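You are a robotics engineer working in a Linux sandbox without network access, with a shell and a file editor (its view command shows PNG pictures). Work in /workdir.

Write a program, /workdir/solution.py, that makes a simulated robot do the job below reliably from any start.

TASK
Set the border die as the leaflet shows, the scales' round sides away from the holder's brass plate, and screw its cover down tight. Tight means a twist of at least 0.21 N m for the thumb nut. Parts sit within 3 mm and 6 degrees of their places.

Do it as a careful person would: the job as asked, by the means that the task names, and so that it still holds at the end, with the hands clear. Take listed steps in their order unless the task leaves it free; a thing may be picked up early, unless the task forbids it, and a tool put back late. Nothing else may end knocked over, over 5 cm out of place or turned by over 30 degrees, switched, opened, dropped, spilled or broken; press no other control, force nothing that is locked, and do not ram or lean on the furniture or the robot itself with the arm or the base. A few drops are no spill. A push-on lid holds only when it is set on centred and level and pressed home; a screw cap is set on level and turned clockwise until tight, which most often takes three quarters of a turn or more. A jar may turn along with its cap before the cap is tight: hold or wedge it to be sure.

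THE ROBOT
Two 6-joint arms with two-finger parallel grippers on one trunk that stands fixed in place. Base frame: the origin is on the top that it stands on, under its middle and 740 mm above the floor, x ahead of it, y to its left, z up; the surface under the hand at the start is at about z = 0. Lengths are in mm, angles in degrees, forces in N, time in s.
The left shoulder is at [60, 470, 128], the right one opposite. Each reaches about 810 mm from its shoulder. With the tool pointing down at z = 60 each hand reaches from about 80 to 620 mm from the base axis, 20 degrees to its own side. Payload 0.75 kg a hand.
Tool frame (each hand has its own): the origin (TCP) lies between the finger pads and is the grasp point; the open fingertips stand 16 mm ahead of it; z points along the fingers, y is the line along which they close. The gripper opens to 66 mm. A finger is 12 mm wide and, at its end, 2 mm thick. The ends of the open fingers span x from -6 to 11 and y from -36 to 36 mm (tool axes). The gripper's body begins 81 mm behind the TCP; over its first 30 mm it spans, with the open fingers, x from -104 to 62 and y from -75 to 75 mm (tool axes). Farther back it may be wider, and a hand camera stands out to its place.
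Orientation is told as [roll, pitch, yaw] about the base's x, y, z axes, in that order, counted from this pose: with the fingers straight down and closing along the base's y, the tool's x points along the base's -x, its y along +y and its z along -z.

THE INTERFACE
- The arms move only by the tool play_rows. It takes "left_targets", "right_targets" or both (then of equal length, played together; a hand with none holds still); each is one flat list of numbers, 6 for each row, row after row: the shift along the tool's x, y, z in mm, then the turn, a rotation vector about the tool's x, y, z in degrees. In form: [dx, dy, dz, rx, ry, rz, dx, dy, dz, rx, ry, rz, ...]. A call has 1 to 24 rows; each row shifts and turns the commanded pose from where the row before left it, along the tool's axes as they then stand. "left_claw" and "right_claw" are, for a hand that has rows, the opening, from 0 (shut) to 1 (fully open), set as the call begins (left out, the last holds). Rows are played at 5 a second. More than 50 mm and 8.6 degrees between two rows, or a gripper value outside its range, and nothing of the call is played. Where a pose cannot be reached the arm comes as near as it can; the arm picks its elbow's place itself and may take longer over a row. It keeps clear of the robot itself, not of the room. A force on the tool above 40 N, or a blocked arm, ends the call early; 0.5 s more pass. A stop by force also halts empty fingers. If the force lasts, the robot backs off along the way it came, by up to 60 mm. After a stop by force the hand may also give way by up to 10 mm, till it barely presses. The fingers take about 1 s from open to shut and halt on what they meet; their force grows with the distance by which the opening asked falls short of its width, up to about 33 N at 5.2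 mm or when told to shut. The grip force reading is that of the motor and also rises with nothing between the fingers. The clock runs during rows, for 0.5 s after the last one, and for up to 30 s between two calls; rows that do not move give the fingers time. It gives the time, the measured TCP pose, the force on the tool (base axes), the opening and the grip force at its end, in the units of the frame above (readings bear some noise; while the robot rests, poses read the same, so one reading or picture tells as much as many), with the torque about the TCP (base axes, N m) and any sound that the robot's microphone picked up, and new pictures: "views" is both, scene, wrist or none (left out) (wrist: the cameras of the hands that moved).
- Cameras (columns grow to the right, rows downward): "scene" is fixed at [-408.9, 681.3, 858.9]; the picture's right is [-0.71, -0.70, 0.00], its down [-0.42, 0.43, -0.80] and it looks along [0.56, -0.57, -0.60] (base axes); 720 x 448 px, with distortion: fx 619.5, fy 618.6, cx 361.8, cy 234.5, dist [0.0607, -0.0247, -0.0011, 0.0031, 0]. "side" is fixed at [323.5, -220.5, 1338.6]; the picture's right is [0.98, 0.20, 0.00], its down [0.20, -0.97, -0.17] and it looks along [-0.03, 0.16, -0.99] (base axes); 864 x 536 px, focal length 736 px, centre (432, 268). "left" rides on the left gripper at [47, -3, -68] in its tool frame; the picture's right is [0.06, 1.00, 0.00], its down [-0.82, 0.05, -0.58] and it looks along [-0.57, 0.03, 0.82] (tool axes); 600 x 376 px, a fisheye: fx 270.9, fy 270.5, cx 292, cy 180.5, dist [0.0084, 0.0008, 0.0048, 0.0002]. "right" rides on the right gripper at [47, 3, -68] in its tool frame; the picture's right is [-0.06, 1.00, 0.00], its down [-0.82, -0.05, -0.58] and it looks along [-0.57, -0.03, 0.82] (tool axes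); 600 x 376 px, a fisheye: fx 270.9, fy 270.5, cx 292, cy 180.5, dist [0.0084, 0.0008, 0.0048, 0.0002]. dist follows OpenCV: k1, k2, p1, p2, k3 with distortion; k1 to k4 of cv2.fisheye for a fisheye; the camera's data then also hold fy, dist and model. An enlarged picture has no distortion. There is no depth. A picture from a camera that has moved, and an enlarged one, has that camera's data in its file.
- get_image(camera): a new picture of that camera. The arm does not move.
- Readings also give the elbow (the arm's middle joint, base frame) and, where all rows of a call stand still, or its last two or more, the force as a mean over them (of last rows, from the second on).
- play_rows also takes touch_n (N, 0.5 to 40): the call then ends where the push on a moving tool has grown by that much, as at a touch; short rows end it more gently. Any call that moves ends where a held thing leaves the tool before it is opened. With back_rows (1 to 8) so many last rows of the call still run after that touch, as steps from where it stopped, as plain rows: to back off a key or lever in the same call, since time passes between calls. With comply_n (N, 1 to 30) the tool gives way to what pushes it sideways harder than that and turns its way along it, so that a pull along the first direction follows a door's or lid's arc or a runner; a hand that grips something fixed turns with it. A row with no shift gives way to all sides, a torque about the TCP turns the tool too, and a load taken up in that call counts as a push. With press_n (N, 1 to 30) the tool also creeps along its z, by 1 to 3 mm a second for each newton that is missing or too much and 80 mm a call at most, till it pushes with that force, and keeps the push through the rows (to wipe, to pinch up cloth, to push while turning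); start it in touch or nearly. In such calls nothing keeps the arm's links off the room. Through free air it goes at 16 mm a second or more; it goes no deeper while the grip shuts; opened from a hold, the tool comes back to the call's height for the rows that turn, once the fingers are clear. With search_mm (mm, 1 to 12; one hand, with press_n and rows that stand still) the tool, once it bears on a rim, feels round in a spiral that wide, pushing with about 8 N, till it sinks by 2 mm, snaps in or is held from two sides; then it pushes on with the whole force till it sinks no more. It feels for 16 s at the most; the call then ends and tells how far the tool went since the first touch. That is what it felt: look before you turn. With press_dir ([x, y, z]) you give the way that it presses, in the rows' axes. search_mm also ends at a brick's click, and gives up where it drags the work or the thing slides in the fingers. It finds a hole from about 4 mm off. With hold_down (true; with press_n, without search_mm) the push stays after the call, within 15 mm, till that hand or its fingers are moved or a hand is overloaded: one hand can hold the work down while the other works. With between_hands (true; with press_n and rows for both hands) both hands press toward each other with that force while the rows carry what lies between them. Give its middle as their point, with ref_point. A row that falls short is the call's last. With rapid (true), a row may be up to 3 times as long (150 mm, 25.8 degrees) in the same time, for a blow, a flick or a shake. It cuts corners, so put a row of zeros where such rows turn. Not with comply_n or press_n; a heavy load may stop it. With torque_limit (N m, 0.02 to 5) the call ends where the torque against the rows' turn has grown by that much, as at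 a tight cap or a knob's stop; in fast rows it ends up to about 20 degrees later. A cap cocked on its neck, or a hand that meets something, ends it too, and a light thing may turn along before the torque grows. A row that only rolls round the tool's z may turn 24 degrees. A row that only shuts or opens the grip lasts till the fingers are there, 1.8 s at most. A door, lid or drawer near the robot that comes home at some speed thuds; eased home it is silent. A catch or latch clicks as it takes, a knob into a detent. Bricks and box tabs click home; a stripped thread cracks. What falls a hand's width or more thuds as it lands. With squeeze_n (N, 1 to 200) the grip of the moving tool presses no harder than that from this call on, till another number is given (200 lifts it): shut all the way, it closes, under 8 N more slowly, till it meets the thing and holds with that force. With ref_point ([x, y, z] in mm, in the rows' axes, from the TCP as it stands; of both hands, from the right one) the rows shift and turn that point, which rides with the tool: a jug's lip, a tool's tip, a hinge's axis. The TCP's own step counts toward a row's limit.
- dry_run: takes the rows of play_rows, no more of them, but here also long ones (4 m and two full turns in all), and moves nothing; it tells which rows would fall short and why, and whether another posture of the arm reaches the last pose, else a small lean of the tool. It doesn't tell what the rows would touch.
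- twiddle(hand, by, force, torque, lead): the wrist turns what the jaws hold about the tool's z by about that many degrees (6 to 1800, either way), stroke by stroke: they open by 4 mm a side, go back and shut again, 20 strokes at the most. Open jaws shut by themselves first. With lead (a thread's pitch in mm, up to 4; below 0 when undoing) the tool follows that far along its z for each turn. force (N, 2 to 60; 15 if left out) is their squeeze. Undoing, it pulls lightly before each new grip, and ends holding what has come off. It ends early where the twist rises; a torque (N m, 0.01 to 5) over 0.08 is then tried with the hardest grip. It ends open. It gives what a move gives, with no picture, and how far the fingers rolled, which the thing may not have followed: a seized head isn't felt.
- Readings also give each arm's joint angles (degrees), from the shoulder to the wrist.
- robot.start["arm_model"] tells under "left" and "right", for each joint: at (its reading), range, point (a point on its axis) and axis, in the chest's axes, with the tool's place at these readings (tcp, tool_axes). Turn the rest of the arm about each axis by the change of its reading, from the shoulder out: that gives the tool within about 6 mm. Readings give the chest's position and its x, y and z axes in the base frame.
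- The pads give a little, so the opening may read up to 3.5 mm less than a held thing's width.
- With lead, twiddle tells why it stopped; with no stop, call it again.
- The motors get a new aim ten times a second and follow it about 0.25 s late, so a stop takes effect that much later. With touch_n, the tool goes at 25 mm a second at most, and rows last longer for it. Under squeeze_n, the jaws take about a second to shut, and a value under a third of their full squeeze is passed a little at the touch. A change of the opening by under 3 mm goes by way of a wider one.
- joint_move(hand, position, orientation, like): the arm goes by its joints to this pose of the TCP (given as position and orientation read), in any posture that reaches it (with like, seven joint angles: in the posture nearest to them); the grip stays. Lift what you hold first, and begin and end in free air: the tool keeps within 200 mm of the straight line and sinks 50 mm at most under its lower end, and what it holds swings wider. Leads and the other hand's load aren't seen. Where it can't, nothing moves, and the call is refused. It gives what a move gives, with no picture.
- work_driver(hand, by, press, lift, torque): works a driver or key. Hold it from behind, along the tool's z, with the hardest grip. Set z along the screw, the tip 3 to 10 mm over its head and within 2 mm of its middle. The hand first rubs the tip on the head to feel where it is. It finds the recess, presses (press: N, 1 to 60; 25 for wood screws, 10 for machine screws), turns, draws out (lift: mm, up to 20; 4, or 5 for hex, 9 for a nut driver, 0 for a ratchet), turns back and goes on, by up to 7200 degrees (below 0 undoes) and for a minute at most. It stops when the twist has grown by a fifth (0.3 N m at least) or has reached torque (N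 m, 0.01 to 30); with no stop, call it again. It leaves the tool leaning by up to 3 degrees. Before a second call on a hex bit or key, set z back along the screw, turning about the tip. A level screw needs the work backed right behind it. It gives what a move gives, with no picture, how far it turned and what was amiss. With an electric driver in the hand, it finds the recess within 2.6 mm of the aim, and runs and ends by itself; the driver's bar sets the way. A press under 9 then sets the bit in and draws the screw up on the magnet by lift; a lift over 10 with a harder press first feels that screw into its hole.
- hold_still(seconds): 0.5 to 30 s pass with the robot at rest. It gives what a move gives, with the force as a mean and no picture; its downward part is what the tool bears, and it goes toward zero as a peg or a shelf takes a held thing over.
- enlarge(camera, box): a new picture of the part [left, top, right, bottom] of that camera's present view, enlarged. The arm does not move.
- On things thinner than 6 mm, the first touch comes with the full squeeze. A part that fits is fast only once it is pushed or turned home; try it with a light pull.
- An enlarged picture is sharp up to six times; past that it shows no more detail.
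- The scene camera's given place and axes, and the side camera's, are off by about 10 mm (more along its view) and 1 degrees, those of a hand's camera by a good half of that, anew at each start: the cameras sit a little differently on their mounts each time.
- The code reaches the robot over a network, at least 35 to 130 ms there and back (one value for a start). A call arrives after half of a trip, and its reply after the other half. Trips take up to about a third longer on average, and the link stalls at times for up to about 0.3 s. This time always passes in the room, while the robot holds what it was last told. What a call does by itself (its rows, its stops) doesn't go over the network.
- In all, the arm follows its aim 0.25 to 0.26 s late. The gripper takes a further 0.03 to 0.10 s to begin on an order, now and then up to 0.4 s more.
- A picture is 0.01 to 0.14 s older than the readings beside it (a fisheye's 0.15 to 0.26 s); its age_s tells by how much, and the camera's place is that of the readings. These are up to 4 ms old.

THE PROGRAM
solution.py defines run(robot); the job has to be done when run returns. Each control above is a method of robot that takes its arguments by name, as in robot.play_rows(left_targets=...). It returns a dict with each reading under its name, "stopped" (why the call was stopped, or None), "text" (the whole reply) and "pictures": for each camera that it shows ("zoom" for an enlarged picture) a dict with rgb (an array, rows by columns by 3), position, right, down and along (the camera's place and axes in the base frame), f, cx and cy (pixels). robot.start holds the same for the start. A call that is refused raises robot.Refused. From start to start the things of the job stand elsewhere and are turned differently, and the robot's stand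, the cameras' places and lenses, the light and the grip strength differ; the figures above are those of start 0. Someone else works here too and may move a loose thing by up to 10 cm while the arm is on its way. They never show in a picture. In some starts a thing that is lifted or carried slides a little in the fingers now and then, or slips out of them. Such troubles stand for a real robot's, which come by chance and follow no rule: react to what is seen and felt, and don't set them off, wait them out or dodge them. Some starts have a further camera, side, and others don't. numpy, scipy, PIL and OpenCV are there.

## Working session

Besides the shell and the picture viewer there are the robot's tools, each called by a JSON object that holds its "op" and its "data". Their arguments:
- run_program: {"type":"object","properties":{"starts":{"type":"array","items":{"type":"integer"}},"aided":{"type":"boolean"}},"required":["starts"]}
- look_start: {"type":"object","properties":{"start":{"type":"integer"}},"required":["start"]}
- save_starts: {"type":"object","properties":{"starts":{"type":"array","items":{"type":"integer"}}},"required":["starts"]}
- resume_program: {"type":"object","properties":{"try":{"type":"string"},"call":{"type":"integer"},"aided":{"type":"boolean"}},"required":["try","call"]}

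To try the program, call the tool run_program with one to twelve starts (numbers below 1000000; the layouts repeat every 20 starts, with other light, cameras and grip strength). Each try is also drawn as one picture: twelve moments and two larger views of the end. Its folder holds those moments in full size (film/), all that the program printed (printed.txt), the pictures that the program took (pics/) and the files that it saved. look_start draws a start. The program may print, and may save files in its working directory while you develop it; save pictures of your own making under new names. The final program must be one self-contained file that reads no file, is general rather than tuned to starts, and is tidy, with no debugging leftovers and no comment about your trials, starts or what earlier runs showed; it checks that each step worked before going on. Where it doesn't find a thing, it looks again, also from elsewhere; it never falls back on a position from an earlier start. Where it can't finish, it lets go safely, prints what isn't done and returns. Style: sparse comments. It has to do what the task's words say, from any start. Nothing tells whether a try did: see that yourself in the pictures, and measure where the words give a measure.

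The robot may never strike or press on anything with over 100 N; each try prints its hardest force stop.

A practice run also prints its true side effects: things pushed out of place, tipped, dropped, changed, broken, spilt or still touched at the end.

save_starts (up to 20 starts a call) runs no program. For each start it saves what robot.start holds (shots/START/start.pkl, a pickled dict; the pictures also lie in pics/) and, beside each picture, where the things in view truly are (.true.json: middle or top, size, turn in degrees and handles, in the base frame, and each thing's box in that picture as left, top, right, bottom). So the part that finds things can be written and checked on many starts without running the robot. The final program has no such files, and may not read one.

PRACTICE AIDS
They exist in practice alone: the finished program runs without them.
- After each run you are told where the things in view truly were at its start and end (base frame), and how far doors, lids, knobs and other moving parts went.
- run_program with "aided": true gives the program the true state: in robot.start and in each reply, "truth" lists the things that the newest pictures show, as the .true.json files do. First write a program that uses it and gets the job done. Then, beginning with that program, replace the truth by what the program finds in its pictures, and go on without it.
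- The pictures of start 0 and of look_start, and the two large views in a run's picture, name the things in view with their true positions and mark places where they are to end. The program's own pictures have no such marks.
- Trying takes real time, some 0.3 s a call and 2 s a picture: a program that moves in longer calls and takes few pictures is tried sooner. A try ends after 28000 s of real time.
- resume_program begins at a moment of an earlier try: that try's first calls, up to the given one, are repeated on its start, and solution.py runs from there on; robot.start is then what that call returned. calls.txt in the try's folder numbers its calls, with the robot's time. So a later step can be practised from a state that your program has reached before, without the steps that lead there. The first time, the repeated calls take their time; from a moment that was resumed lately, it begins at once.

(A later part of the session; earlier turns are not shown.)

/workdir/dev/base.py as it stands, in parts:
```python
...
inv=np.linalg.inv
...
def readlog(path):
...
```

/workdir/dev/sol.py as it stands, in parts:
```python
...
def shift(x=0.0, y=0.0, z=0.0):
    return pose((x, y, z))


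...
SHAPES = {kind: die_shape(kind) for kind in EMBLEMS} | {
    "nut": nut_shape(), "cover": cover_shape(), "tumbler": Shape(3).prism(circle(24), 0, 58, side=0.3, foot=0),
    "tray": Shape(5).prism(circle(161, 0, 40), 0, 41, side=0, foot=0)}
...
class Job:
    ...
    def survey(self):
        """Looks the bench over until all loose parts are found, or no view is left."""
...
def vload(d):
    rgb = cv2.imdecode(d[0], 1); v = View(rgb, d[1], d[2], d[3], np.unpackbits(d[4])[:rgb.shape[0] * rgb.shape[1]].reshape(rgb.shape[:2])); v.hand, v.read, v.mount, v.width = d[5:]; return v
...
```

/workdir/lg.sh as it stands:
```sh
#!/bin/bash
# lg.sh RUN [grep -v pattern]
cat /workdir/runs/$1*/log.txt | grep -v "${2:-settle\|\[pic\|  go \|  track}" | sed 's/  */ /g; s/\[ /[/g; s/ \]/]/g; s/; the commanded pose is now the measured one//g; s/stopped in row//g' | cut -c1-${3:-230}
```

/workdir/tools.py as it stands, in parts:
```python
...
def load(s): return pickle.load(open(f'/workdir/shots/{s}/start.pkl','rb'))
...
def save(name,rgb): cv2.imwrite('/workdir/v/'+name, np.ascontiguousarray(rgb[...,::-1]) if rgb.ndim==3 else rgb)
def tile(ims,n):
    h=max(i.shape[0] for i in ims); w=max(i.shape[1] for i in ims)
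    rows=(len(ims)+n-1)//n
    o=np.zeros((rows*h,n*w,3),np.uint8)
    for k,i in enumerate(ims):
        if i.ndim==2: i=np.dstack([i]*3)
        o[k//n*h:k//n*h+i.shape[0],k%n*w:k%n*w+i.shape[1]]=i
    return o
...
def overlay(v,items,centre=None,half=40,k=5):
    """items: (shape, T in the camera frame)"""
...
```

{"op": "run_program", "data": {"starts": [94,102,75,76,77,78,79,80,83,84,85,89], "aided": true}}

```text
start 94: the program ran to its end; ended at 1195 s after 573 calls; force stops 0; side effects: none; picture: runs/029_start94/film.png
truly, at the start (base frame, mm): red scale die middle [355.0, 81.0, 35.0], turned 58.0 degrees; blue ring die middle [217.0, 191.0, 35.0], turned -64.0 degrees; green star die middle [461.0, -223.0, 23.0], turned 10.0 degrees; yellow diamond die middle [269.0, 242.0, 35.0], turned 99.0 degrees; blue ring die middle [351.0, 155.0, 35.0], turned 0.0 degrees; red scale die middle [486.0, 267.0, 10.0], turned 6.0 degrees; slotted cover middle [402.0, 30.0, 25.0], turned -90.0 degrees; thumb nut middle [302.0, 178.0, 25.0], turned 23.0 degrees; thumb nut middle [226.0, -179.0, 25.0], turned -166.0 degrees; die holder middle [294.0, 30.0, 42.0], turned -90.0 degrees; cream work board middle [320.0, 30.0, 10.0], turned -90.0 degrees; tumbler middle [306.0, -332.0, 29.0], turned -90.0 degrees; tumbler middle [225.0, -332.0, 29.0], turned -90.0 degrees; border die leaflet middle [565.0, 30.0, 133.0], turned -90.0 degrees; tumbler middle [306.0, -413.0, 29.0], turned -90.0 degrees; tumbler middle [225.0, -413.0, 29.0], turned -90.0 degrees
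truly, at the end (base frame, mm): red scale die middle [295.0, 95.0, 45.0], turned -90.0 degrees; blue ring die middle [295.0, -9.0, 45.0], turned 0.0 degrees; green star die middle [295.0, 44.0, 45.0], turned 0.0 degrees; yellow diamond die middle [295.0, 17.0, 45.0], turned 180.0 degrees; blue ring die middle [295.0, 70.0, 45.0], turned 90.0 degrees; red scale die middle [294.0, -34.0, 45.0], turned -90.0 degrees; slotted cover middle [296.0, 30.0, 49.0], turned -90.0 degrees; thumb nut middle [295.0, 129.0, 66.0], turned 123.0 degrees; thumb nut middle [294.0, -67.0, 66.0], turned 20.0 degrees; tumbler middle [306.0, -413.0, 29.0], turned -90.0 degrees; tumbler middle [225.0, -413.0, 29.0], turned -90.0 degrees; tumbler middle [306.0, -494.0, 29.0], turned -90.0 degrees; tumbler middle [306.0, -332.0, 29.0], turned -90.0 degrees; tumbler middle [225.0, -494.0, 29.0], turned -90.0 degrees; tumbler middle [225.0, -332.0, 29.0], turned -90.0 degrees; shipping label middle [343.0, -620.0, 75.0], turned -90.0 degrees
The border die is set and both nuts are tight.

start 102: the program ran to its end; ended at 1356 s after 595 calls; force stops 0; side effects: none; picture: runs/029_start102/film.png
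truly, at the start (base frame, mm): red scale die middle [183.0, 46.0, 23.0], turned -75.0 degrees; blue ring die middle [156.0, -149.0, 10.0], turned -108.0 degrees; green star die middle [314.0, -374.0, 23.0], turned -146.0 degrees; yellow diamond die middle [214.0, 126.0, 35.0], turned 70.0 degrees; blue ring die middle [295.0, -290.0, 35.0], turned -44.0 degrees; red scale die middle [439.0, 107.0, 35.0], turned 71.0 degrees; slotted cover middle [402.0, -70.0, 25.0], turned -90.0 degrees; thumb nut middle [323.0, 104.0, 25.0], turned 125.0 degrees; thumb nut middle [186.0, -296.0, 14.0], turned 7.0 degrees; unfinished tray middle [375.0, 425.0, 21.0], turned -150.0 degrees; tumbler middle [306.0, -432.0, 29.0], turned -90.0 degrees; tumbler middle [225.0, -432.0, 29.0], turned -90.0 degrees; tumbler middle [306.0, -513.0, 29.0], turned -90.0 degrees; tumbler middle [225.0, -513.0, 29.0], turned -90.0 degrees; die holder middle [294.0, -70.0, 42.0], turned -90.0 degrees; cream work board middle [320.0, -70.0, 10.0], turned -90.0 degrees
truly, at the end (base frame, mm): red scale die middle [295.0, -5.0, 45.0], turned -90.0 degrees; blue ring die middle [295.0, -30.0, 45.0], turned -90.0 degrees; green star die middle [295.0, -57.0, 45.0], turned 180.0 degrees; yellow diamond die middle [295.0, -83.0, 45.0], turned 90.0 degrees; blue ring die middle [294.0, -109.0, 45.0], turned 0.0 degrees; red scale die middle [294.0, -135.0, 45.0], turned -90.0 degrees; slotted cover middle [295.0, -69.0, 49.0], turned -90.0 degrees; thumb nut middle [295.0, 28.0, 66.0], turned -54.0 degrees; thumb nut middle [294.0, -168.0, 66.0], turned -13.0 degrees; tumbler middle [306.0, -432.0, 29.0], turned -90.0 degrees; tumbler middle [225.0, -432.0, 29.0], turned -90.0 degrees; tumbler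 middle [306.0, -513.0, 29.0], turned -90.0 degrees; tumbler middle [225.0, -513.0, 29.0], turned -90.0 degrees; unfinished tray middle [375.0, 425.0, 21.0], turned -150.0 degrees; tumbler middle [306.0, -594.0, 29.0], turned -90.0 degrees; tumbler middle [225.0, -594.0, 29.0], turned -90.0 degrees
The border die is set and both nuts are tight.

start 75: the program ran to its end; ended at 1044 s after 495 calls; force stops 0; side effects: none; picture: runs/029_start75/film.png
truly, at the start (base frame, mm): red scale die middle [330.0, -112.0, 35.0], turned -10.0 degrees; blue ring die middle [236.0, -127.0, 35.0], turned -168.0 degrees; green star die middle [153.0, -129.0, 23.0], turned -20.0 degrees; yellow diamond die middle [273.0, 260.0, 35.0], turned 18.0 degrees; blue ring die middle [172.0, -52.0, 23.0], turned 103.0 degrees; red scale die middle [235.0, 108.0, 35.0], turned 118.0 degrees; slotted cover middle [402.0, 30.0, 25.0], turned -90.0 degrees; thumb nut middle [166.0, 222.0, 13.0], turned -111.0 degrees; thumb nut middle [392.0, -127.0, 25.0], turned 52.0 degrees; die holder middle [294.0, 30.0, 42.0], turned -90.0 degrees; cream work board middle [320.0, 30.0, 10.0], turned -90.0 degrees; tumbler middle [306.0, -332.0, 29.0], turned -90.0 degrees; tumbler middle [306.0, -413.0, 29.0], turned -90.0 degrees; border die leaflet middle [573.0, -42.0, 133.0], turned -84.0 degrees; tumbler middle [225.0, -332.0, 29.0], turned -90.0 degrees; tumbler middle [225.0, -413.0, 29.0], turned -90.0 degrees
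truly, at the end (base frame, mm): red scale die middle [295.0, -34.0, 45.0], turned -90.0 degrees; blue ring die middle [295.0, -8.0, 45.0], turned -90.0 degrees; green star die middle [295.0, 44.0, 45.0], turned 0.0 degrees; yellow diamond die middle [295.0, 18.0, 45.0], turned 90.0 degrees; blue ring die middle [295.0, 70.0, 45.0], turned 180.0 degrees; red scale die middle [295.0, 96.0, 45.0], turned -89.0 degrees; slotted cover middle [295.0, 31.0, 48.0], turned 90.0 degrees; thumb nut middle [295.0, 129.0, 66.0], turned -72.0 degrees; thumb nut middle [294.0, -67.0, 66.0], turned -89.0 degrees; tumbler middle [306.0, -413.0, 29.0], turned -90.0 degrees; tumbler middle [306.0, -494.0, 29.0], turned -90.0 degrees; tumbler middle [225.0, -413.0, 29.0], turned -90.0 degrees; tumbler middle [306.0, -332.0, 29.0], turned -90.0 degrees; tumbler middle [225.0, -494.0, 29.0], turned -90.0 degrees; tumbler middle [225.0, -332.0, 29.0], turned -90.0 degrees; shipping label middle [343.0, -620.0, 75.0], turned -90.0 degrees
The border die is set and both nuts are tight.

start 76: the program ran to its end; ended at 1146 s after 569 calls; force stops 0; side effects: none; picture: runs/029_start76/film.png
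truly, at the start (base frame, mm): red scale die middle [413.0, -306.0, 23.0], turned 178.0 degrees; blue ring die middle [257.0, -112.0, 35.0], turned 166.0 degrees; green star die middle [168.0, -3.0, 23.0], turned 42.0 degrees; yellow diamond die middle [202.0, 202.0, 35.0], turned 171.0 degrees; blue ring die middle [240.0, 153.0, 35.0], turned 133.0 degrees; red scale die middle [410.0, 228.0, 35.0], turned -164.0 degrees; slotted cover middle [402.0, 30.0, 25.0], turned -90.0 degrees; thumb nut middle [339.0, 174.0, 25.0], turned 3.0 degrees; thumb nut middle [228.0, -186.0, 25.0], turned -23.0 degrees; die holder middle [294.0, 30.0, 42.0], turned -90.0 degrees; cream work board middle [320.0, 30.0, 10.0], turned -90.0 degrees; tumbler middle [306.0, -332.0, 29.0], turned -90.0 degrees; tumbler middle [225.0, -332.0, 29.0], turned -90.0 degrees; border die leaflet middle [569.0, -73.0, 133.0], turned -90.0 degrees; tumbler middle [306.0, -413.0, 29.0], turned -90.0 degrees; tumbler middle [225.0, -413.0, 29.0], turned -90.0 degrees
truly, at the end (base frame, mm): red scale die middle [295.0, -34.0, 45.0], turned -90.0 degrees; blue ring die middle [295.0, -8.0, 45.0], turned 179.0 degrees; green star die middle [295.0, 43.0, 45.0], turned 90.0 degrees; yellow diamond die middle [295.0, 18.0, 45.0], turned 179.0 degrees; blue ring die middle [296.0, 69.0, 45.0], turned -180.0 degrees; red scale die middle [296.0, 96.0, 45.0], turned -90.0 degrees; slotted cover middle [296.0, 30.0, 48.0], turned -90.0 degrees; thumb nut middle [296.0, 129.0, 66.0], turned 61.0 degrees; thumb nut middle [294.0, -67.0, 66.0], turned -157.0 degrees; tumbler middle [306.0, -413.0, 29.0], turned -90.0 degrees; tumbler middle [225.0, -413.0, 29.0], turned -90.0 degrees; tumbler middle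 [306.0, -494.0, 29.0], turned -90.0 degrees; tumbler middle [306.0, -332.0, 29.0], turned -90.0 degrees; tumbler middle [225.0, -494.0, 29.0], turned -90.0 degrees; tumbler middle [225.0, -332.0, 29.0], turned -90.0 degrees; shipping label middle [343.0, -620.0, 75.0], turned -90.0 degrees
The border die is set and both nuts are tight.

start 77: the program ran to its end; ended at 1123 s after 507 calls; force stops 0; side effects: none; picture: runs/029_start77/film.png
truly, at the start (base frame, mm): red scale die middle [181.0, -136.0, 23.0], turned -87.0 degrees; blue ring die middle [241.0, 43.0, 35.0], turned -38.0 degrees; green star die middle [445.0, -341.0, 23.0], turned 123.0 degrees; yellow diamond die middle [230.0, 2.0, 35.0], turned 174.0 degrees; blue ring die middle [189.0, -51.0, 23.0], turned 0.0 degrees; red scale die middle [350.0, -94.0, 35.0], turned 97.0 degrees; slotted cover middle [402.0, -20.0, 25.0], turned -90.0 degrees; thumb nut middle [337.0, 196.0, 25.0], turned -39.0 degrees; thumb nut middle [424.0, -206.0, 25.0], turned -26.0 degrees; die holder middle [294.0, -20.0, 42.0], turned -90.0 degrees; cream work board middle [320.0, -20.0, 10.0], turned -90.0 degrees; tumbler middle [306.0, -382.0, 29.0], turned -90.0 degrees; tumbler middle [306.0, -463.0, 29.0], turned -90.0 degrees; tumbler middle [225.0, -382.0, 29.0], turned -90.0 degrees; border die leaflet middle [586.0, -61.0, 133.0], turned -95.0 degrees; tumbler middle [225.0, -463.0, 29.0], turned -90.0 degrees
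truly, at the end (base frame, mm): red scale die middle [296.0, -84.0, 45.0], turned -90.0 degrees; blue ring die middle [296.0, 20.0, 45.0], turned 0.0 degrees; green star die middle [296.0, -6.0, 45.0], turned 90.0 degrees; yellow diamond die middle [296.0, -33.0, 45.0], turned 180.0 degrees; blue ring die middle [296.0, -59.0, 45.0], turned 90.0 degrees; red scale die middle [296.0, 46.0, 45.0], turned -90.0 degrees; slotted cover middle [297.0, -19.0, 48.0], turned 90.0 degrees; thumb nut middle [296.0, 78.0, 66.0], turned 39.0 degrees; thumb nut middle [295.0, -118.0, 66.0], turned 174.0 degrees; tumbler middle [306.0, -382.0, 29.0], turned -90.0 degrees; tumbler middle [306.0, -463.0, 29.0], turned -90.0 degrees; tumbler middle [225.0, -382.0, 29.0], turned -90.0 degrees; tumbler middle [225.0, -463.0, 29.0], turned -90.0 degrees; tumbler middle [306.0, -544.0, 29.0], turned -90.0 degrees; unfinished tray middle [375.0, 475.0, 21.0], turned -150.0 degrees; tumbler middle [225.0, -544.0, 29.0], turned -90.0 degrees
The border die is set and both nuts are tight.

start 78: the program ran to its end; ended at 1199 s after 551 calls; force stops 0; side effects: none; picture: runs/029_start78/film.png
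truly, at the start (base frame, mm): red scale die middle [153.0, 78.0, 23.0], turned -30.0 degrees; blue ring die middle [185.0, 189.0, 23.0], turned -134.0 degrees; green star die middle [240.0, 5.0, 35.0], turned -123.0 degrees; yellow diamond die middle [241.0, 54.0, 35.0], turned 138.0 degrees; blue ring die middle [360.0, -54.0, 35.0], turned -88.0 degrees; red scale die middle [421.0, 178.0, 35.0], turned -48.0 degrees; slotted cover middle [402.0, 30.0, 25.0], turned -90.0 degrees; thumb nut middle [182.0, 271.0, 13.0], turned 103.0 degrees; thumb nut middle [214.0, -91.0, 25.0], turned 147.0 degrees; die holder middle [294.0, 30.0, 42.0], turned -90.0 degrees; cream work board middle [320.0, 30.0, 10.0], turned -90.0 degrees; border die leaflet middle [576.0, 47.0, 133.0], turned -86.0 degrees; tumbler middle [306.0, -332.0, 29.0], turned -90.0 degrees; tumbler middle [225.0, -332.0, 29.0], turned -90.0 degrees; tumbler middle [306.0, -413.0, 29.0], turned -90.0 degrees; tumbler middle [225.0, -413.0, 29.0], turned -90.0 degrees
truly, at the end (base frame, mm): red scale die middle [295.0, 96.0, 45.0], turned -90.0 degrees; blue ring die middle [295.0, -8.0, 45.0], turned -90.0 degrees; green star die middle [295.0, 44.0, 45.0], turned -90.0 degrees; yellow diamond die middle [295.0, 18.0, 45.0], turned 180.0 degrees; blue ring die middle [296.0, 69.0, 45.0], turned -90.0 degrees; red scale die middle [295.0, -34.0, 45.0], turned -90.0 degrees; slotted cover middle [296.0, 31.0, 49.0], turned -90.0 degrees; thumb nut middle [295.0, 129.0, 66.0], turned -85.0 degrees; thumb nut middle [295.0, -67.0, 66.0], turned -25.0 degrees; tumbler middle [306.0, -413.0, 29.0], turned -90.0 degrees; tumbler middle [306.0, -494.0, 29.0], turned -90.0 degrees; tumbler middle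 [225.0, -413.0, 29.0], turned -90.0 degrees; tumbler middle [306.0, -332.0, 29.0], turned -90.0 degrees; tumbler middle [225.0, -494.0, 29.0], turned -90.0 degrees; tumbler middle [225.0, -332.0, 29.0], turned -90.0 degrees; shipping label middle [343.0, -620.0, 75.0], turned -90.0 degrees
The border die is set and both nuts are tight.

start 79: the program ran to its end; ended at 1157 s after 551 calls; force stops 0; side effects: none; picture: runs/029_start79/film.png
truly, at the start (base frame, mm): red scale die middle [225.0, -220.0, 35.0], turned 42.0 degrees; blue ring die middle [174.0, 139.0, 23.0], turned 57.0 degrees; green star die middle [223.0, -35.0, 35.0], turned -112.0 degrees; yellow diamond die middle [297.0, 191.0, 35.0], turned 55.0 degrees; blue ring die middle [449.0, -261.0, 23.0], turned -161.0 degrees; red scale die middle [229.0, 273.0, 35.0], turned 24.0 degrees; slotted cover middle [402.0, 30.0, 25.0], turned -90.0 degrees; thumb nut middle [379.0, 181.0, 25.0], turned 65.0 degrees; thumb nut middle [316.0, -201.0, 25.0], turned 62.0 degrees; tumbler middle [306.0, -332.0, 29.0], turned -90.0 degrees; unfinished tray middle [375.0, 525.0, 21.0], turned -150.0 degrees; tumbler middle [225.0, -332.0, 29.0], turned -90.0 degrees; tumbler middle [306.0, -413.0, 29.0], turned -90.0 degrees; tumbler middle [225.0, -413.0, 29.0], turned -90.0 degrees; tumbler middle [306.0, -494.0, 29.0], turned -90.0 degrees; tumbler middle [225.0, -494.0, 29.0], turned -90.0 degrees
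truly, at the end (base frame, mm): red scale die middle [295.0, -34.0, 45.0], turned -91.0 degrees; blue ring die middle [295.0, 70.0, 45.0], turned 90.0 degrees; green star die middle [295.0, 44.0, 45.0], turned -90.0 degrees; yellow diamond die middle [295.0, 18.0, 45.0], turned 90.0 degrees; blue ring die middle [295.0, -8.0, 45.0], turned -90.0 degrees; red scale die middle [295.0, 96.0, 45.0], turned -90.0 degrees; slotted cover middle [295.0, 30.0, 48.0], turned 90.0 degrees; thumb nut middle [295.0, 129.0, 66.0], turned -146.0 degrees; thumb nut middle [294.0, -67.0, 66.0], turned -75.0 degrees; tumbler middle [306.0, -413.0, 29.0], turned -90.0 degrees; tumbler middle [225.0, -413.0, 29.0], turned -90.0 degrees; tumbler middle [306.0, -494.0, 29.0], turned -90.0 degrees; tumbler middle [306.0, -332.0, 29.0], turned -90.0 degrees; tumbler middle [225.0, -494.0, 29.0], turned -90.0 degrees; tumbler middle [225.0, -332.0, 29.0], turned -90.0 degrees; shipping label middle [343.0, -620.0, 75.0], turned -90.0 degrees
The border die is set and both nuts are tight.

start 80: the program ran to its end; ended at 1217 s after 554 calls; force stops 0; side effects: none; picture: runs/029_start80/film.png
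truly, at the start (base frame, mm): red scale die middle [186.0, 26.0, 23.0], turned -72.0 degrees; blue ring die middle [269.0, -124.0, 35.0], turned 119.0 degrees; green star die middle [462.0, -205.0, 20.0], turned -91.0 degrees; yellow diamond die middle [296.0, 211.0, 35.0], turned 150.0 degrees; blue ring die middle [243.0, 120.0, 35.0], turned 4.0 degrees; red scale die middle [407.0, 181.0, 35.0], turned 8.0 degrees; slotted cover middle [402.0, 30.0, 25.0], turned -90.0 degrees; thumb nut middle [190.0, 115.0, 13.0], turned 112.0 degrees; thumb nut middle [398.0, -293.0, 13.0], turned -54.0 degrees; die holder middle [294.0, 30.0, 42.0], turned -90.0 degrees; cream work board middle [320.0, 30.0, 10.0], turned -90.0 degrees; tumbler middle [306.0, -332.0, 29.0], turned -90.0 degrees; tumbler middle [225.0, -332.0, 29.0], turned -90.0 degrees; border die leaflet middle [576.0, 3.0, 133.0], turned -92.0 degrees; tumbler middle [306.0, -413.0, 29.0], turned -90.0 degrees; tumbler middle [225.0, -413.0, 29.0], turned -90.0 degrees
truly, at the end (base frame, mm): red scale die middle [295.0, 96.0, 45.0], turned -90.0 degrees; blue ring die middle [295.0, -8.0, 45.0], turned 180.0 degrees; green star die middle [295.0, 44.0, 45.0], turned -90.0 degrees; yellow diamond die middle [295.0, 18.0, 45.0], turned 180.0 degrees; blue ring die middle [295.0, 69.0, 45.0], turned 90.0 degrees; red scale die middle [294.0, -34.0, 45.0], turned -90.0 degrees; slotted cover middle [295.0, 30.0, 49.0], turned -90.0 degrees; thumb nut middle [295.0, 129.0, 66.0], turned 74.0 degrees; thumb nut middle [294.0, -67.0, 66.0], turned 74.0 degrees; tumbler middle [306.0, -413.0, 29.0], turned -90.0 degrees; tumbler middle [225.0, -413.0, 29.0], turned -90.0 degrees; tumbler middle [306.0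, -494.0, 29.0], turned -90.0 degrees; tumbler middle [306.0, -332.0, 29.0], turned -90.0 degrees; tumbler middle [225.0, -494.0, 29.0], turned -90.0 degrees; tumbler middle [225.0, -332.0, 29.0], turned -90.0 degrees; shipping label middle [343.0, -620.0, 75.0], turned -90.0 degrees
The border die is set and both nuts are tight.

start 83: the program ran to its end; ended at 1270 s after 580 calls; force stops 0; side effects: tumbler tipped; tumbler was pushed out of place; picture: runs/029_start83/film.png
truly, at the start (base frame, mm): red scale die middle [240.0, 91.0, 35.0], turned 53.0 degrees; blue ring die middle [314.0, 256.0, 35.0], turned 58.0 degrees; green star die middle [172.0, -134.0, 23.0], turned 166.0 degrees; yellow diamond die middle [240.0, -6.0, 35.0], turned 19.0 degrees; blue ring die middle [149.0, -57.0, 10.0], turned 12.0 degrees; red scale die middle [412.0, 194.0, 35.0], turned -12.0 degrees; slotted cover middle [402.0, 30.0, 25.0], turned -90.0 degrees; thumb nut middle [182.0, 228.0, 13.0], turned -168.0 degrees; thumb nut middle [247.0, -238.0, 25.0], turned 123.0 degrees; die holder middle [294.0, 30.0, 42.0], turned -90.0 degrees; cream work board middle [320.0, 30.0, 10.0], turned -90.0 degrees; border die leaflet middle [576.0, -49.0, 133.0], turned -88.0 degrees; tumbler middle [306.0, -332.0, 29.0], turned -90.0 degrees; tumbler middle [225.0, -332.0, 29.0], turned -90.0 degrees; tumbler middle [306.0, -413.0, 29.0], turned -90.0 degrees; tumbler middle [225.0, -413.0, 29.0], turned -90.0 degrees
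truly, at the end (base frame, mm): red scale die middle [296.0, 96.0, 45.0], turned -90.0 degrees; blue ring die middle [295.0, 70.0, 45.0], turned 90.0 degrees; green star die middle [295.0, 44.0, 45.0], turned -90.0 degrees; yellow diamond die middle [295.0, 18.0, 45.0], turned 90.0 degrees; blue ring die middle [295.0, -8.0, 45.0], turned -1.0 degrees; red scale die middle [295.0, -34.0, 45.0], turned -90.0 degrees; slotted cover middle [296.0, 30.0, 49.0], turned -90.0 degrees; thumb nut middle [295.0, 129.0, 66.0], turned 7.0 degrees; thumb nut middle [295.0, -67.0, 66.0], turned -63.0 degrees; tumbler middle [306.0, -413.0, 29.0], turned -90.0 degrees; tumbler middle [225.0, -413.0, 29.0], turned -90.0 degrees; tumbler middle [306.0, -494.0, 29.0], turned -90.0 degrees; tumbler middle [306.0, -332.0, 29.0], turned -90.0 degrees; tumbler middle [225.0, -494.0, 29.0], turned -90.0 degrees; tumbler middle [204.0, -348.0, 22.0], turned -17.0 degrees; shipping label middle [343.0, -620.0, 75.0], turned -90.0 degrees
The border die is set and both nuts are tight.

start 84: the program ran to its end; ended at 1060 s after 507 calls; force stops 0; side effects: none; picture: runs/029_start84/film.png
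truly, at the start (base frame, mm): red scale die middle [211.0, -77.0, 35.0], turned 126.0 degrees; blue ring die middle [351.0, 136.0, 35.0], turned -7.0 degrees; green star die middle [436.0, -185.0, 35.0], turned 121.0 degrees; yellow diamond die middle [214.0, 217.0, 35.0], turned 103.0 degrees; blue ring die middle [328.0, -188.0, 35.0], turned 164.0 degrees; red scale die middle [241.0, 171.0, 35.0], turned 68.0 degrees; slotted cover middle [402.0, 30.0, 25.0], turned -90.0 degrees; thumb nut middle [355.0, 210.0, 25.0], turned -145.0 degrees; thumb nut middle [454.0, -258.0, 13.0], turned 102.0 degrees; die holder middle [294.0, 30.0, 42.0], turned -90.0 degrees; cream work board middle [320.0, 30.0, 10.0], turned -90.0 degrees; tumbler middle [306.0, -332.0, 29.0], turned -90.0 degrees; tumbler middle [306.0, -413.0, 29.0], turned -90.0 degrees; tumbler middle [225.0, -332.0, 29.0], turned -90.0 degrees; tumbler middle [225.0, -413.0, 29.0], turned -90.0 degrees; tumbler middle [306.0, -494.0, 29.0], turned -90.0 degrees
truly, at the end (base frame, mm): red scale die middle [295.0, -34.0, 45.0], turned -90.0 degrees; blue ring die middle [295.0, 70.0, 45.0], turned 0.0 degrees; green star die middle [295.0, 44.0, 45.0], turned 90.0 degrees; yellow diamond die middle [295.0, 18.0, 45.0], turned -180.0 degrees; blue ring die middle [295.0, -8.0, 45.0], turned 180.0 degrees; red scale die middle [295.0, 96.0, 45.0], turned -90.0 degrees; slotted cover middle [296.0, 30.0, 48.0], turned -90.0 degrees; thumb nut middle [295.0, 129.0, 66.0], turned -98.0 degrees; thumb nut middle [295.0, -67.0, 66.0], turned -122.0 degrees; tumbler middle [306.0, -413.0, 29.0], turned -90.0 degrees; tumbler middle [225.0, -413.0, 29.0], turned -90.0 degrees; tumbler middle [306.0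, -494.0, 29.0], turned -90.0 degrees; tumbler middle [306.0, -332.0, 29.0], turned -90.0 degrees; tumbler middle [225.0, -494.0, 29.0], turned -90.0 degrees; tumbler middle [225.0, -332.0, 29.0], turned -90.0 degrees; shipping label middle [343.0, -620.0, 75.0], turned -90.0 degrees
The border die is set and both nuts are tight.

start 85: the program ran to its end; ended at 1073 s after 492 calls; force stops 0; side effects: none; picture: runs/029_start85/film.png
truly, at the start (base frame, mm): red scale die middle [376.0, -266.0, 23.0], turned 64.0 degrees; blue ring die middle [156.0, -103.0, 10.0], turned 0.0 degrees; green star die middle [162.0, 11.0, 23.0], turned 97.0 degrees; yellow diamond die middle [180.0, 166.0, 23.0], turned -50.0 degrees; blue ring die middle [283.0, -280.0, 23.0], turned -134.0 degrees; red scale die middle [222.0, 110.0, 35.0], turned -132.0 degrees; slotted cover middle [402.0, 30.0, 25.0], turned -90.0 degrees; thumb nut middle [416.0, 252.0, 25.0], turned 178.0 degrees; thumb nut middle [263.0, -147.0, 25.0], turned 30.0 degrees; unfinished tray middle [375.0, 525.0, 21.0], turned -150.0 degrees; tumbler middle [306.0, -332.0, 29.0], turned -90.0 degrees; tumbler middle [225.0, -332.0, 29.0], turned -90.0 degrees; tumbler middle [306.0, -413.0, 29.0], turned -90.0 degrees; tumbler middle [225.0, -413.0, 29.0], turned -90.0 degrees; tumbler middle [306.0, -494.0, 29.0], turned -90.0 degrees; tumbler middle [225.0, -494.0, 29.0], turned -90.0 degrees
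truly, at the end (base frame, mm): red scale die middle [295.0, -34.0, 45.0], turned -90.0 degrees; blue ring die middle [296.0, 70.0, 45.0], turned 0.0 degrees; green star die middle [296.0, 44.0, 45.0], turned 180.0 degrees; yellow diamond die middle [295.0, 18.0, 45.0], turned 0.0 degrees; blue ring die middle [295.0, -8.0, 45.0], turned -90.0 degrees; red scale die middle [296.0, 96.0, 45.0], turned -90.0 degrees; slotted cover middle [296.0, 30.0, 48.0], turned -90.0 degrees; thumb nut middle [296.0, 129.0, 66.0], turned 35.0 degrees; thumb nut middle [295.0, -67.0, 66.0], turned -104.0 degrees; tumbler middle [306.0, -413.0, 29.0], turned -90.0 degrees; tumbler middle [225.0, -413.0, 29.0], turned -90.0 degrees; tumbler middle [306.0, -494.0, 29.0], turned -90.0 degrees; tumbler middle [306.0, -332.0, 29.0], turned -90.0 degrees; tumbler middle [225.0, -494.0, 29.0], turned -90.0 degrees; tumbler middle [225.0, -332.0, 29.0], turned -90.0 degrees; shipping label middle [343.0, -620.0, 75.0], turned -90.0 degrees
The border die is set and both nuts are tight.

start 89: the program ran to its end; ended at 1056 s after 500 calls; force stops 0; side effects: none; picture: runs/029_start89/film.png
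truly, at the start (base frame, mm): red scale die middle [320.0, -232.0, 35.0], turned 154.0 degrees; blue ring die middle [176.0, 209.0, 23.0], turned 117.0 degrees; green star die middle [172.0, -93.0, 23.0], turned -132.0 degrees; yellow diamond die middle [428.0, 236.0, 35.0], turned 179.0 degrees; blue ring die middle [464.0, -266.0, 23.0], turned 51.0 degrees; red scale die middle [245.0, 29.0, 35.0], turned 103.0 degrees; slotted cover middle [402.0, 30.0, 25.0], turned -90.0 degrees; thumb nut middle [364.0, 211.0, 25.0], turned -171.0 degrees; thumb nut middle [301.0, -152.0, 25.0], turned -125.0 degrees; die holder middle [294.0, 30.0, 42.0], turned -90.0 degrees; cream work board middle [320.0, 30.0, 10.0], turned -90.0 degrees; tumbler middle [306.0, -332.0, 29.0], turned -90.0 degrees; tumbler middle [306.0, -413.0, 29.0], turned -90.0 degrees; tumbler middle [225.0, -332.0, 29.0], turned -90.0 degrees; tumbler middle [225.0, -413.0, 29.0], turned -90.0 degrees; tumbler middle [306.0, -494.0, 29.0], turned -90.0 degrees
truly, at the end (base frame, mm): red scale die middle [294.0, -35.0, 45.0], turned -90.0 degrees; blue ring die middle [295.0, 69.0, 45.0], turned 180.0 degrees; green star die middle [295.0, 43.0, 45.0], turned 180.0 degrees; yellow diamond die middle [294.0, 17.0, 45.0], turned 180.0 degrees; blue ring die middle [294.0, -9.0, 45.0], turned 0.0 degrees; red scale die middle [295.0, 95.0, 45.0], turned -90.0 degrees; slotted cover middle [295.0, 29.0, 48.0], turned 90.0 degrees; thumb nut middle [295.0, 128.0, 66.0], turned -97.0 degrees; thumb nut middle [294.0, -68.0, 66.0], turned 97.0 degrees; tumbler middle [306.0, -413.0, 29.0], turned -90.0 degrees; tumbler middle [225.0, -413.0, 29.0], turned -90.0 degrees; tumbler middle [306.0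, -494.0, 29.0], turned -90.0 degrees; tumbler middle [306.0, -332.0, 29.0], turned -90.0 degrees; tumbler middle [225.0, -494.0, 29.0], turned -90.0 degrees; tumbler middle [225.0, -332.0, 29.0], turned -90.0 degrees; shipping label middle [343.0, -620.0, 75.0], turned -90.0 degrees
The border die is set and both nuts are tight.
```

```bash
cd /workdir && grep -H "TROUBLE\|STOPPED\|DOUBT\|missing" runs/029*/log.txt | cut -c1-200; echo; ./lg.sh 029_start83 "settle\|\[pic\|  track\|twist\|depth\|SITS\|holder\|stroke" | head -150 | cut -c1-150; cat calls.py
```

```text
runs/029_start102/log.txt:TROUBLE the fingers met something on the way to a part
runs/029_start102/log.txt:TROUBLE a pose is out of reach
runs/029_start77/log.txt:TROUBLE a part slipped out of the fingers
runs/029_start78/log.txt:TROUBLE a part slipped out of the fingers
runs/029_start78/log.txt:TROUBLE a part slipped out of the fingers
runs/029_start79/log.txt:TROUBLE a part slipped out of the fingers
runs/029_start80/log.txt:TROUBLE the nut part was not gripped squarely
runs/029_start83/log.txt:TROUBLE the fingers met something on the way to a part
runs/029_start83/log.txt:TROUBLE a pose is out of reach

 go left [0] -183.23 [290. 420. 270.]
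friction left [[0.45 -0.11 -0.2 0.04 0.16 0.42]
 [-0.21 -0.76 -0.96 -0.29 -0.09 -0.13]
 [0.46 -0.13 0. 0.25 0.03 0.36]
 [-0.12 -0.92 -0.86 -0.35 -0.32 -0.14]] [-0.14 0.48 0.5 0.09 0.06 -0.13] [0.31 0.49 0.37 0.19 0.17 0.24]
 go right [0] -206.33 [290. -420. 270.]
friction right [[0.11 -0.13 -0.15 0.22 0.2 0.01]
 [-0.31 -0.56 -1.07 0.06 -0.05 -0.39]
 [0.34 -0.11 -0.26 0.11 0.1 0.33]
 [-0.21 -0.83 -0.77 0.06 -0.09 -0.38]] [0.02 0.41 0.56 -0.11 -0.04 0.11] [0.26 0.44 0.34 0.1 0.14 0.25]
 go left [0] -177.29 [340.22 73.65 211.29]
mount left 0.99 [37.56 -3.11 -63.21]
 go left [0] -67.25 [313.55 63.15 171.72]
 go left [0] -36.85 [331.54 34.58 123.17]
 go left [0] -10.33 [299.68 88.39 124.]
 go left [0] -7.89 [258.14 43.52 162.72]
 go left [0] -18.41 [279.42 89.83 121.81]
 go left [0] -20.9 [290. 420. 270.]
 go right [0] -107.39 [338.71 -73.23 211.92]
mount right 0.99 [45.84 -3.52 -60.19]
 go right [0] -69.78 [317.9 12.6 178.12]
 go right [0] -26.66 [346.59 -27.44 124.87]
 go right [0] -11.53 [317.48 -36.92 126.93]
 go right [0] -6.27 [257.15 49.46 162.65]
 go right [0] -38.35 [288.12 43.26 124.78]
calibrated [array([-1.27, -0.17, -0.18, 1.46, 2.24, 0.84]), array([1.12, 0. , -0.3 , -1.17, -1.4 , 1.32])] [294.95 32.43 12.]
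 go right [0] -54.52 [409.88 -57.39 231.31]
 go right [0] -104.46 [252.75 -33.99 229.77]
 go right [0] -103.54 [252.75 -203.98 229.77]
 go right [0] -129.11 [442.75 -203.98 229.77]
 go right [0] -145.21 [290. -420. 270.]
 go left [0] -122.31 [419.48 105.52 226.81]
 go left [0] -122.31 [244.47 105.52 226.81]
 go left [0] -118.15 [244.48 275.52 226.81]
 go left [0] -122.89 [434.47 275.52 226.81]
board [441.98 -244.53 434.95 311. 199.01 308.01 206.04 -247.52]
leaflet 482.57 -2.23 [-263.82 169.82]
found tray 0.89 [368.31 527.83 20.42] 0.0 0.18
found cover 0.88 [401.89 33.36 25.45] 0.0 0.59
found red 0.96 [409.44 197.92 35.77] 0.0 79.8
found red 0.95 [239.23 91.43 34.34] 0.0 142.49
found blue 0.94 [310.37 258.49 35.47] 0.0 59.8
found blue 0.94 [150.06 -55.98 10.63] 90.91 -76.09
found green 0.96 [174.07 -132.87 22.56] 0.0 74.81
found yellow 1.0 [239.76 -3.68 35.61] 0.0 19.51
found tumbler 0.78 [230.28 -409.58 28.23] 0.0 0.03
found nut 0.92 [179.39 229.59 12.42] 0.0 0.0
found nut 0.85 [250.2 -236.81 25.08] 0.0 0.0
== checkpoint finding_the_parts 58 cpu 22.36
plan red left 1.2 0 True [294.18 97.97 22.05] 0.0
 go left [0] -15.0 [237.4 89.05 106.19]
 look red 0.99 [-0.18 1.68 0.08] 0.0 142.35
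plan red left 0.0 0 True [294.18 97.97 22.05] 0.0
 held 0.87 2 [0.26 0.24 -0.93 -0.44 0.81 -1.11] [2.14 0.99 18.89]
 grip 15.3 29.9
 held 0.91 2 [-0.52 -0.14 0.82 0.19 1.39 0.16] [2.18 -0.16 19.78]
 go left [2] -2.0 [289.03 104.63 87.9]
 held 0.82 2 [0.09 -0.01 0.06 0.07 0.41 0.02] [2.33 -0.18 19.84]
== checkpoint die0 81 cpu 24.29
plan blue left 1.2 0 True [294.1 71.69 21.88] 0.0
 go left [0] -6.13 [311.88 261.09 107.32]
 look blue 1.01 [0.33 -0.09 1.17] 0.0 58.48
plan blue left 0.0 0 True [294.1 71.69 21.88] 0.0
 held 0.86 2 [0.56 0.29 -0.76 0.39 -1.52 -0.59] [3.84 -1.19 19.05]
 grip 15.3 29.7
 held 0.87 2 [0.2 -0.19 -0.01 0.21 -1.3 -0.47] [3.96 -0.3 19.18]
 go left [2] 0.92 [289.04 80.76 86.52]
 held 0.87 2 [-0.02 0.01 0.01 0.01 0.18 0.02] [3.97 -0.29 19.18]
== checkpoint die1 102 cpu 26.0
plan green left 2.42 15 True [294.53 45.81 21.78] 0.0
 go left [0] -5.84 [178.9 -115.09 92.24]
 look green 1.0 [0.9 -0.16 0.2] 0.0 76.14
plan green left 1.27 15 True [294.53 45.81 21.78] 0.0
 [108 stopped:  6 (left hand): the force on the tool changed by as much as was asked; the commanded pose now lies on the row's line, as far along as t
 [109 stopped:  3 (left hand): the force on the tool changed by as much as was asked; the commanded pose now lies on the row's line, as far along as t
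TROUBLE the fingers met something on the way to a part
 go left [0] -14.98 [419.48 105.9 226.81]
 go left [0] -71.5 [244.47 105.9 226.81]
 go left [0] -122.22 [244.48 275.9 226.81]
 go left [0] -63.09 [434.47 275.9 226.81]
 go left [0] -66.44 [290. 420. 270.]
 go right [0] -99.76 [409.89 -57.02 231.31]
 go right [0] -98.83 [252.75 -33.61 229.77]
 go right [0] -105.09 [252.75 -203.61 229.77]
 go right [0] -61.98 [442.75 -203.61 229.77]
found tray 0.89 [367.75 530.78 21.65] 0.0 0.97
found cover 0.88 [402.3 33.33 25.48] 0.0 0.58
found red 0.95 [409.14 197.92 35.7] 0.0 79.38
found blue 0.93 [150.26 -56.54 11.18] 89.91 -78.49
found green 0.95 [174.02 -132.87 22.8] 0.0 74.84
found yellow 1.0 [239.48 -3.51 36.04] 0.0 20.84
found tumbler 0.81 [229.6 -414.06 27.09] 0.0 0.03
found nut 0.91 [179.41 229.39 12.44] 0.0 0.0
found nut 0.87 [250.09 -236.05 26.32] 0.0 0.0
plan green right 2.42 15 True [294.48 46.12 21.82] 0.0
 go right [0] -13.4 [170.71 -145.06 94.04]
 look green 0.98 [0.89 -0.52 -1.18] 0.0 75.62
plan green right 1.22 15 True [294.48 46.12 21.82] 0.0
 held 0.81 2 [0.82 0.47 -2. 0.33 -0.46 -0.87] [7.27 0.7 18.18]
 held 0.82 2 [-0.22 0.15 -0.02 0.47 -0.48 -0.76] [6.13 -0.08 20.09]
 grip 15.3 29.9
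 held 0.8 17 [-0.23 0.05 0.75 0.09 0.04 -0.33] [5.82 0.1 20.86]
 go right [0] -2.0 [289.28 51.53 89.12]
 held 0.81 2 [-0.66 0.18 1.12 -0.31 1. 0.22] [5.33 0.34 21.91]
 go right [2] -2.0 [300.16 50.18 89.94]
 held 0.79 17 [0.77 -0.17 -1.24 0.34 -0.98 -0.21] [5.91 0.09 20.73]
TROUBLE a pose is out of reach
 go right [2] 0.8 [160.09 0.33 71.75]
 held 0.81 2 [-0.04 -0.02 0.18 -0.04 0.02 -0.01] [5.88 0.08 20.91]
 down [1.34 -0.41 0.65 -0.1 -0.5 -0.01]
 go right [0] -1.05 [409.9 -56.94 231.31]
 go right [0] -102.51 [252.75 -33.53 229.77]
 go right [0] -101.94 [252.75 -203.53 229.77]
 go right [0] -61.97 [442.75 -203.53 229.77]
 go right [0] -66.53 [290. -420. 270.]
 go left [0] -70.66 [419.48 105.98 226.81]
 go left [0] -70.46 [244.47 105.98 226.81]
 go left [0] -118.91 [244.48 275.98 226.81]
 go left [0] -63.17 [434.47 275.98 226.81]
found tray 0.87 [367.82 530.59 21.96] 0.0 0.99
found cover 0.88 [401.89 33.63 25.11] 0.0 0.62
found red 0.95 [410.63 197.92 34.9] 0.0 85.64
found blue 0.94 [150.15 -55.94 11.25] 90.53 -78.33
found green 0.98 [160.38 3.05 23.31] 0.0 -1.37
found yellow 1.0 [239.53 -3.56 35.55] 0.0 19.28
found tumbler 0.8 [229.52 -414.2 26.64] 0.0 0.11
found nut 0.91 [179.57 229.43 12.24] 0.0 0.0
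found nut 0.85 [249.35 -236.09 25.21] 0.0 0.0
plan green left 1.27 0 True [294.14 46.15 22.32] 0.0
 go left [0] -13.2 [163.38 2.97 95.81]
 look green 0.92 [-0.89 -0.77 -0.59] 0.0 0.2
plan green left 0.07 0 True [294.14 46.15 22.32] 0.0
 held 0.84 2 [-0.87 -0.06 0.17 -0.01 0.08 0.21] [2.86 -1.35 20.68]
 grip 15.3 30.0
 held 0.86 2 [-0.78 -0.14 1.8 0.21 0.99 -0.05] [2.49 -0.19 22.44]
 go left [1] 0.75 [288.61 53.49 90.04]
 held 0.82 2 [-0.45 0.07 0.82 0.06 0.16 0.02] [2.07 -0.13 23.26]
== checkpoint die2 202 cpu 63.59
plan yellow right 1.2 0 True [294.92 20.06 21.93] 0.0
 go left [0] -8.64 [290. 420. 270.]
 go right [0] -15.0 [242.36 -2.57 107.4]
 look yellow 0.96 [0.68 -1.1 0.04] 0.0 19.62
plan yellow right 0.0 0 True [294.92 20.06 21.93] 0.0
 held 0.84 2 [-0.03 0.2 0.07 0.5 0.71 -0.57] [2.98 1.03 20.84]
 grip 15.3 30.1
 held 0.82 2 [-0.21 0.12 0.24 -0.35 0.65 -0.08] [3.33 0.11 21.08]
 go right [0] -2.0 [289.69 17.75 89.96]
 held 0.87 2 [-0.33 0.15 0.54 -0.42 0.07 0.16] [3.01 0.34 21.61]
== checkpoint die3 228 cpu 65.7
plan blue right 29.57 90 False [235. -90. 21.75] 90.0
import sys; from tools import *
run=glob.glob('runs/'+sys.argv[1]+'*')[0]; a,b=int(sys.argv[2]),int(sys.argv[3]); only=sys.argv[4] if len(sys.argv)>4 else None
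last=0
for i,(nm,kw,r) in enumerate(readlog(run)):
    t=r.get('t',last)
    if a<=i<=b and (only is None or only in kw or only==nm):
        h='right' if 'right_targets' in kw or kw.get('hand')=='right' or kw.get('camera')=='right' else 'left'
        extra=[l for l in r.get('text','').split('\n') if not l.startswith(('left_','right_','chest','t:','truth','left joints','right joints'))]
        print(i,nm,round(t-last,1),{k:v for k,v in kw.items() if 'targets' not in k and k not in('position','orientation','like','press_dir','hand','camera')},r.get(h+'_position'),r.get(h+'_orientation'),r.get(h+'_force'),r.get(h+'_width'),' '.join(extra)[:230] if nm!='enlarge' else '')
    last=t
```

```bash
cd /workdir && ./lg.sh 029_start83 "settle\|\[pic\|  track\|twist\|depth\|SITS\|holder\|stroke\|held" | sed -n '135,215p' | cut -c1-130; cat > t65.py <<'EOF'
import sys; from tools import *
run=glob.glob('runs/'+sys.argv[1]+'*')[0]; last=None
for i,(nm,kw,r) in enumerate(readlog(run)):
    ts=[t for t in r.get('truth') or [] if t['name']=='tumbler' and t.get('middle',t.get('centre'))[1]>-380 and t.get('middle',t.get('centre'))[0]<260]
    s=ts and (ts[0].get('middle',ts[0].get('centre')),ts[0].get('tilt'))
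    if s and s!=last: print(i,nm,s); last=s
EOF
python3 t65.py 029_start83; for r in runs/029*; do echo $r $(awk '/finding_the_parts/{exit} /found tumbler/{print $3,$4,$5,$6,$7}' $r/log.txt | tr -d '[]' | awk '{printf "%s(%d,%d) ",$1,$2,$3}'); done
```

```text
plan blue right 28.37 90 False [235. -90. 21.75] 90.0
 grip 15.3 30.1
 go right [0] -9.15 [234.96 -121.94 59.15]
 down [1.51 0.8 -1.6 0.58 -0.14 0.38]
plan blue right 13.34 45 False [235. -90. 12.] 0.0
 go right [0] -8.52 [236.03 -171.21 64.85]
 look blue 0.73 [0.45 0.53 -1.79] 88.66 -0.73
plan blue right 11.79 45 False [235. -90. 12.] 0.0
 [256 stopped:  4 (right hand): the force on the tool changed by as much as was asked; the commanded pose now lies on the row's li
 [257 stopped:  5 (right hand): the force on the tool changed by as much as was asked; the commanded pose now lies on the row's li
 grip 15.3 29.9
 go right [0] -5.62 [232.31 -85.53 85.56]
 go right [0] -0.65 [233.14 -86.85 85.41]
 down [0.77 -0.43 0.28 -0.23 -0.32 0.07]
plan blue right 1.2 0 True [294.91 -5.88 21.96] 0.0
 go right [1] -2.46 [238.32 -88.47 107.28]
 look blue 0.97 [0.84 -0.58 -0.21] 0.0 31.91
plan blue right 0.0 0 True [294.91 -5.88 21.96] 0.0
 grip 15.3 29.9
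 go right [2] -2.0 [289.76 -8.89 89.86]
== checkpoint die4 294 cpu 98.85
plan red left 1.47 0 True [295.16 -32.32 21.72] 0.0
 go right [0] -8.19 [290. -420. 270.]
 go left [0] -15.0 [407.64 198.15 106.75]
 look red 0.99 [-1.17 0.5 0.96] 0.0 78.63
plan red left 0.44 0 True [295.16 -32.32 21.72] 0.0
 grip 15.3 29.6
 go left [1] -0.27 [290.1 -25.64 86.94]
== checkpoint die5 318 cpu 100.48
 go left [0] -9.85 [327.41 85.99 138.3]
 go left [0] -31.26 [328.02 -13.59 138.86]
== checkpoint setting_the_dies 322 cpu 101.22
plan cover left 1.3 0 True [294.95 32.73 44.97] 0.0
 go left [0] -13.19 [401.86 36.63 84.61]
 look cover 0.88 [0.21 0.53 0.85] 0.0 0.78
plan cover left 0.1 0 True [294.95 32.73 44.97] 0.0
 [326 stopped:  12 (left hand): the force on the tool changed by as much as was asked; the commanded pose now lies on the row's li
 grip 37.8 29.6
 go left [1] -2.0 [246.97 35.63 94.37]
== checkpoint setting_the_cover 342 cpu 104.55
plan nut left 1.3 0 True [294.04 130.91 60.68] 0.0
 go left [0] -4.47 [179.57 229.43 82.1]
 look nut 0.88 [-0.38 -0.19 1.58] 0.0 0.0
plan nut left 0.1 0 True [294.04 130.91 60.68] 0.0
 grip 28.5 29.8
 go left [1] -2.0 [293.9 130.18 112.23]
plan nut right 1.3 0 True [295.45 -64.56 60.81] 0.0
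 go left [0] -17.96 [290. 420. 270.]
 go right [0] -24.0 [249.35 -236.09 95.06]
 look nut 0.7 [0.67 -0.02 1.46] 0.0 0.0
plan nut right 0.1 0 True [295.45 -64.56 60.81] 0.0
 grip 28.5 29.8
 go right [1] -2.0 [295.31 -64.01 111.68]
== checkpoint running_the_nuts_down 453 cpu 110.73
 go right [0] -15.93 [290. -420. 270.]
 go left [0] -17.0 [294.11 130.7 130.28]
 go left [0] -15.86 [290. 420. 270.]
 go right [0] -17.0 [296.01 -64.35 129.5]
== checkpoint tightening_the_nuts 574 cpu 111.87
 go right [0] -16.13 [336.86 -13.55 142.32]
 go right [0] -26.94 [326.58 63.29 143.51]
== checkpoint the_last_check 578 cpu 113.03
 go right [0] -34.02 [290. -420. 270.]
0 start ([225.0, -332.0, 29.0], 0)
249 play_rows ([226.0, -323.0, 34.0], 24)
250 play_rows ([226.0, -324.0, 34.0], 24)
251 play_rows ([226.0, -324.0, 34.0], 25)
252 play_rows ([225.0, -325.0, 34.0], 25)
253 play_rows ([225.0, -326.0, 34.0], 25)
254 play_rows ([225.0, -327.0, 34.0], 26)
255 play_rows ([225.0, -327.0, 34.0], 28)
256 play_rows ([204.0, -348.0, 22.0], 88)
runs/029_start102 0.81(224,-513) 0.78(302,-511) 0.71(306,-426)
runs/029_start75 0.75(219,-410)
runs/029_start76 0.84(300,-328) 0.8(300,-412) 0.68(219,-413) 0.64(221,-328)
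runs/029_start77 0.76(223,-462)
runs/029_start78 0.83(213,-415) 0.79(295,-413) 0.68(215,-328)
runs/029_start79 0.77(227,-411) 0.65(305,-327) 0.64(227,-328) 0.61(305,-416)
runs/029_start80 0.69(229,-413) 0.66(231,-329) 0.65(302,-414)
runs/029_start83 0.78(230,-409)
runs/029_start84 0.76(225,-409) 0.6(301,-325) 0.58(300,-412)
runs/029_start85 0.64(220,-414) 0.58(224,-327)
runs/029_start89 0.79(302,-414) 0.69(221,-414) 0.66(223,-327)
runs/029_start94 0.87(304,-414) 0.78(227,-414) 0.71(303,-328) 0.6(228,-327)
```

```bash
cd /workdir && cat > t66.py <<'EOF'
from ev import *
import sol
def views_of(run):
    out=[]
    with open(glob.glob('runs/'+run+'*')[0]+'/survey.pkl','rb') as f:
        while True:
            try: out.append(sol.vload(pickle.load(f)))
            except EOFError: return out
if __name__=='__main__':
    ims=[]
    for run in sys.argv[1:]:
        V=views_of(run)
        for v in V[2:4]:
            S=SHAPES['tumbler']; things=[(S,inv(v.pose)@shift(x,y,0)) for x in (225,306) for y in (-332,-413)]
            ims.append(cv2.resize(overlay(v,things,k=1),None,fx=.9,fy=.9,interpolation=cv2.INTER_AREA))
    print(ims[0].shape); save('s.png',tile(ims,2))
EOF
grep -n "def overlay" -A14 tools.py; python3 t66.py 029_start83 029_start75 029_start77
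```

```text
24:def overlay(v,items,centre=None,half=40,k=5):
25-    """items: (shape, T in the camera frame)"""
26-    im=v.rgb
27-    if centre is None: x0=y0=0; im=cv2.resize(im,None,fx=k,fy=k,interpolation=cv2.INTER_CUBIC)
28-    else:
29-        x0,y0=(np.array(centre)-half).astype(int); M=np.array([[1,0,-x0],[0,1,-y0]],float)
30-        im=cv2.resize(cv2.warpAffine(im,M,(2*half,2*half)),None,fx=k,fy=k,interpolation=cv2.INTER_CUBIC)
31-    for S,T in items:
32-        t=v.samples(S,T); u=v.pixel(t[:,:3]@T[:3,:3].T+T[:3,3])
33-        for p in (u-[x0,y0]+.5)*k: cv2.circle(im,(int(p[0]),int(p[1])),1,(0,255,255),-1)
34-    return im
(540, 540, 3)
```

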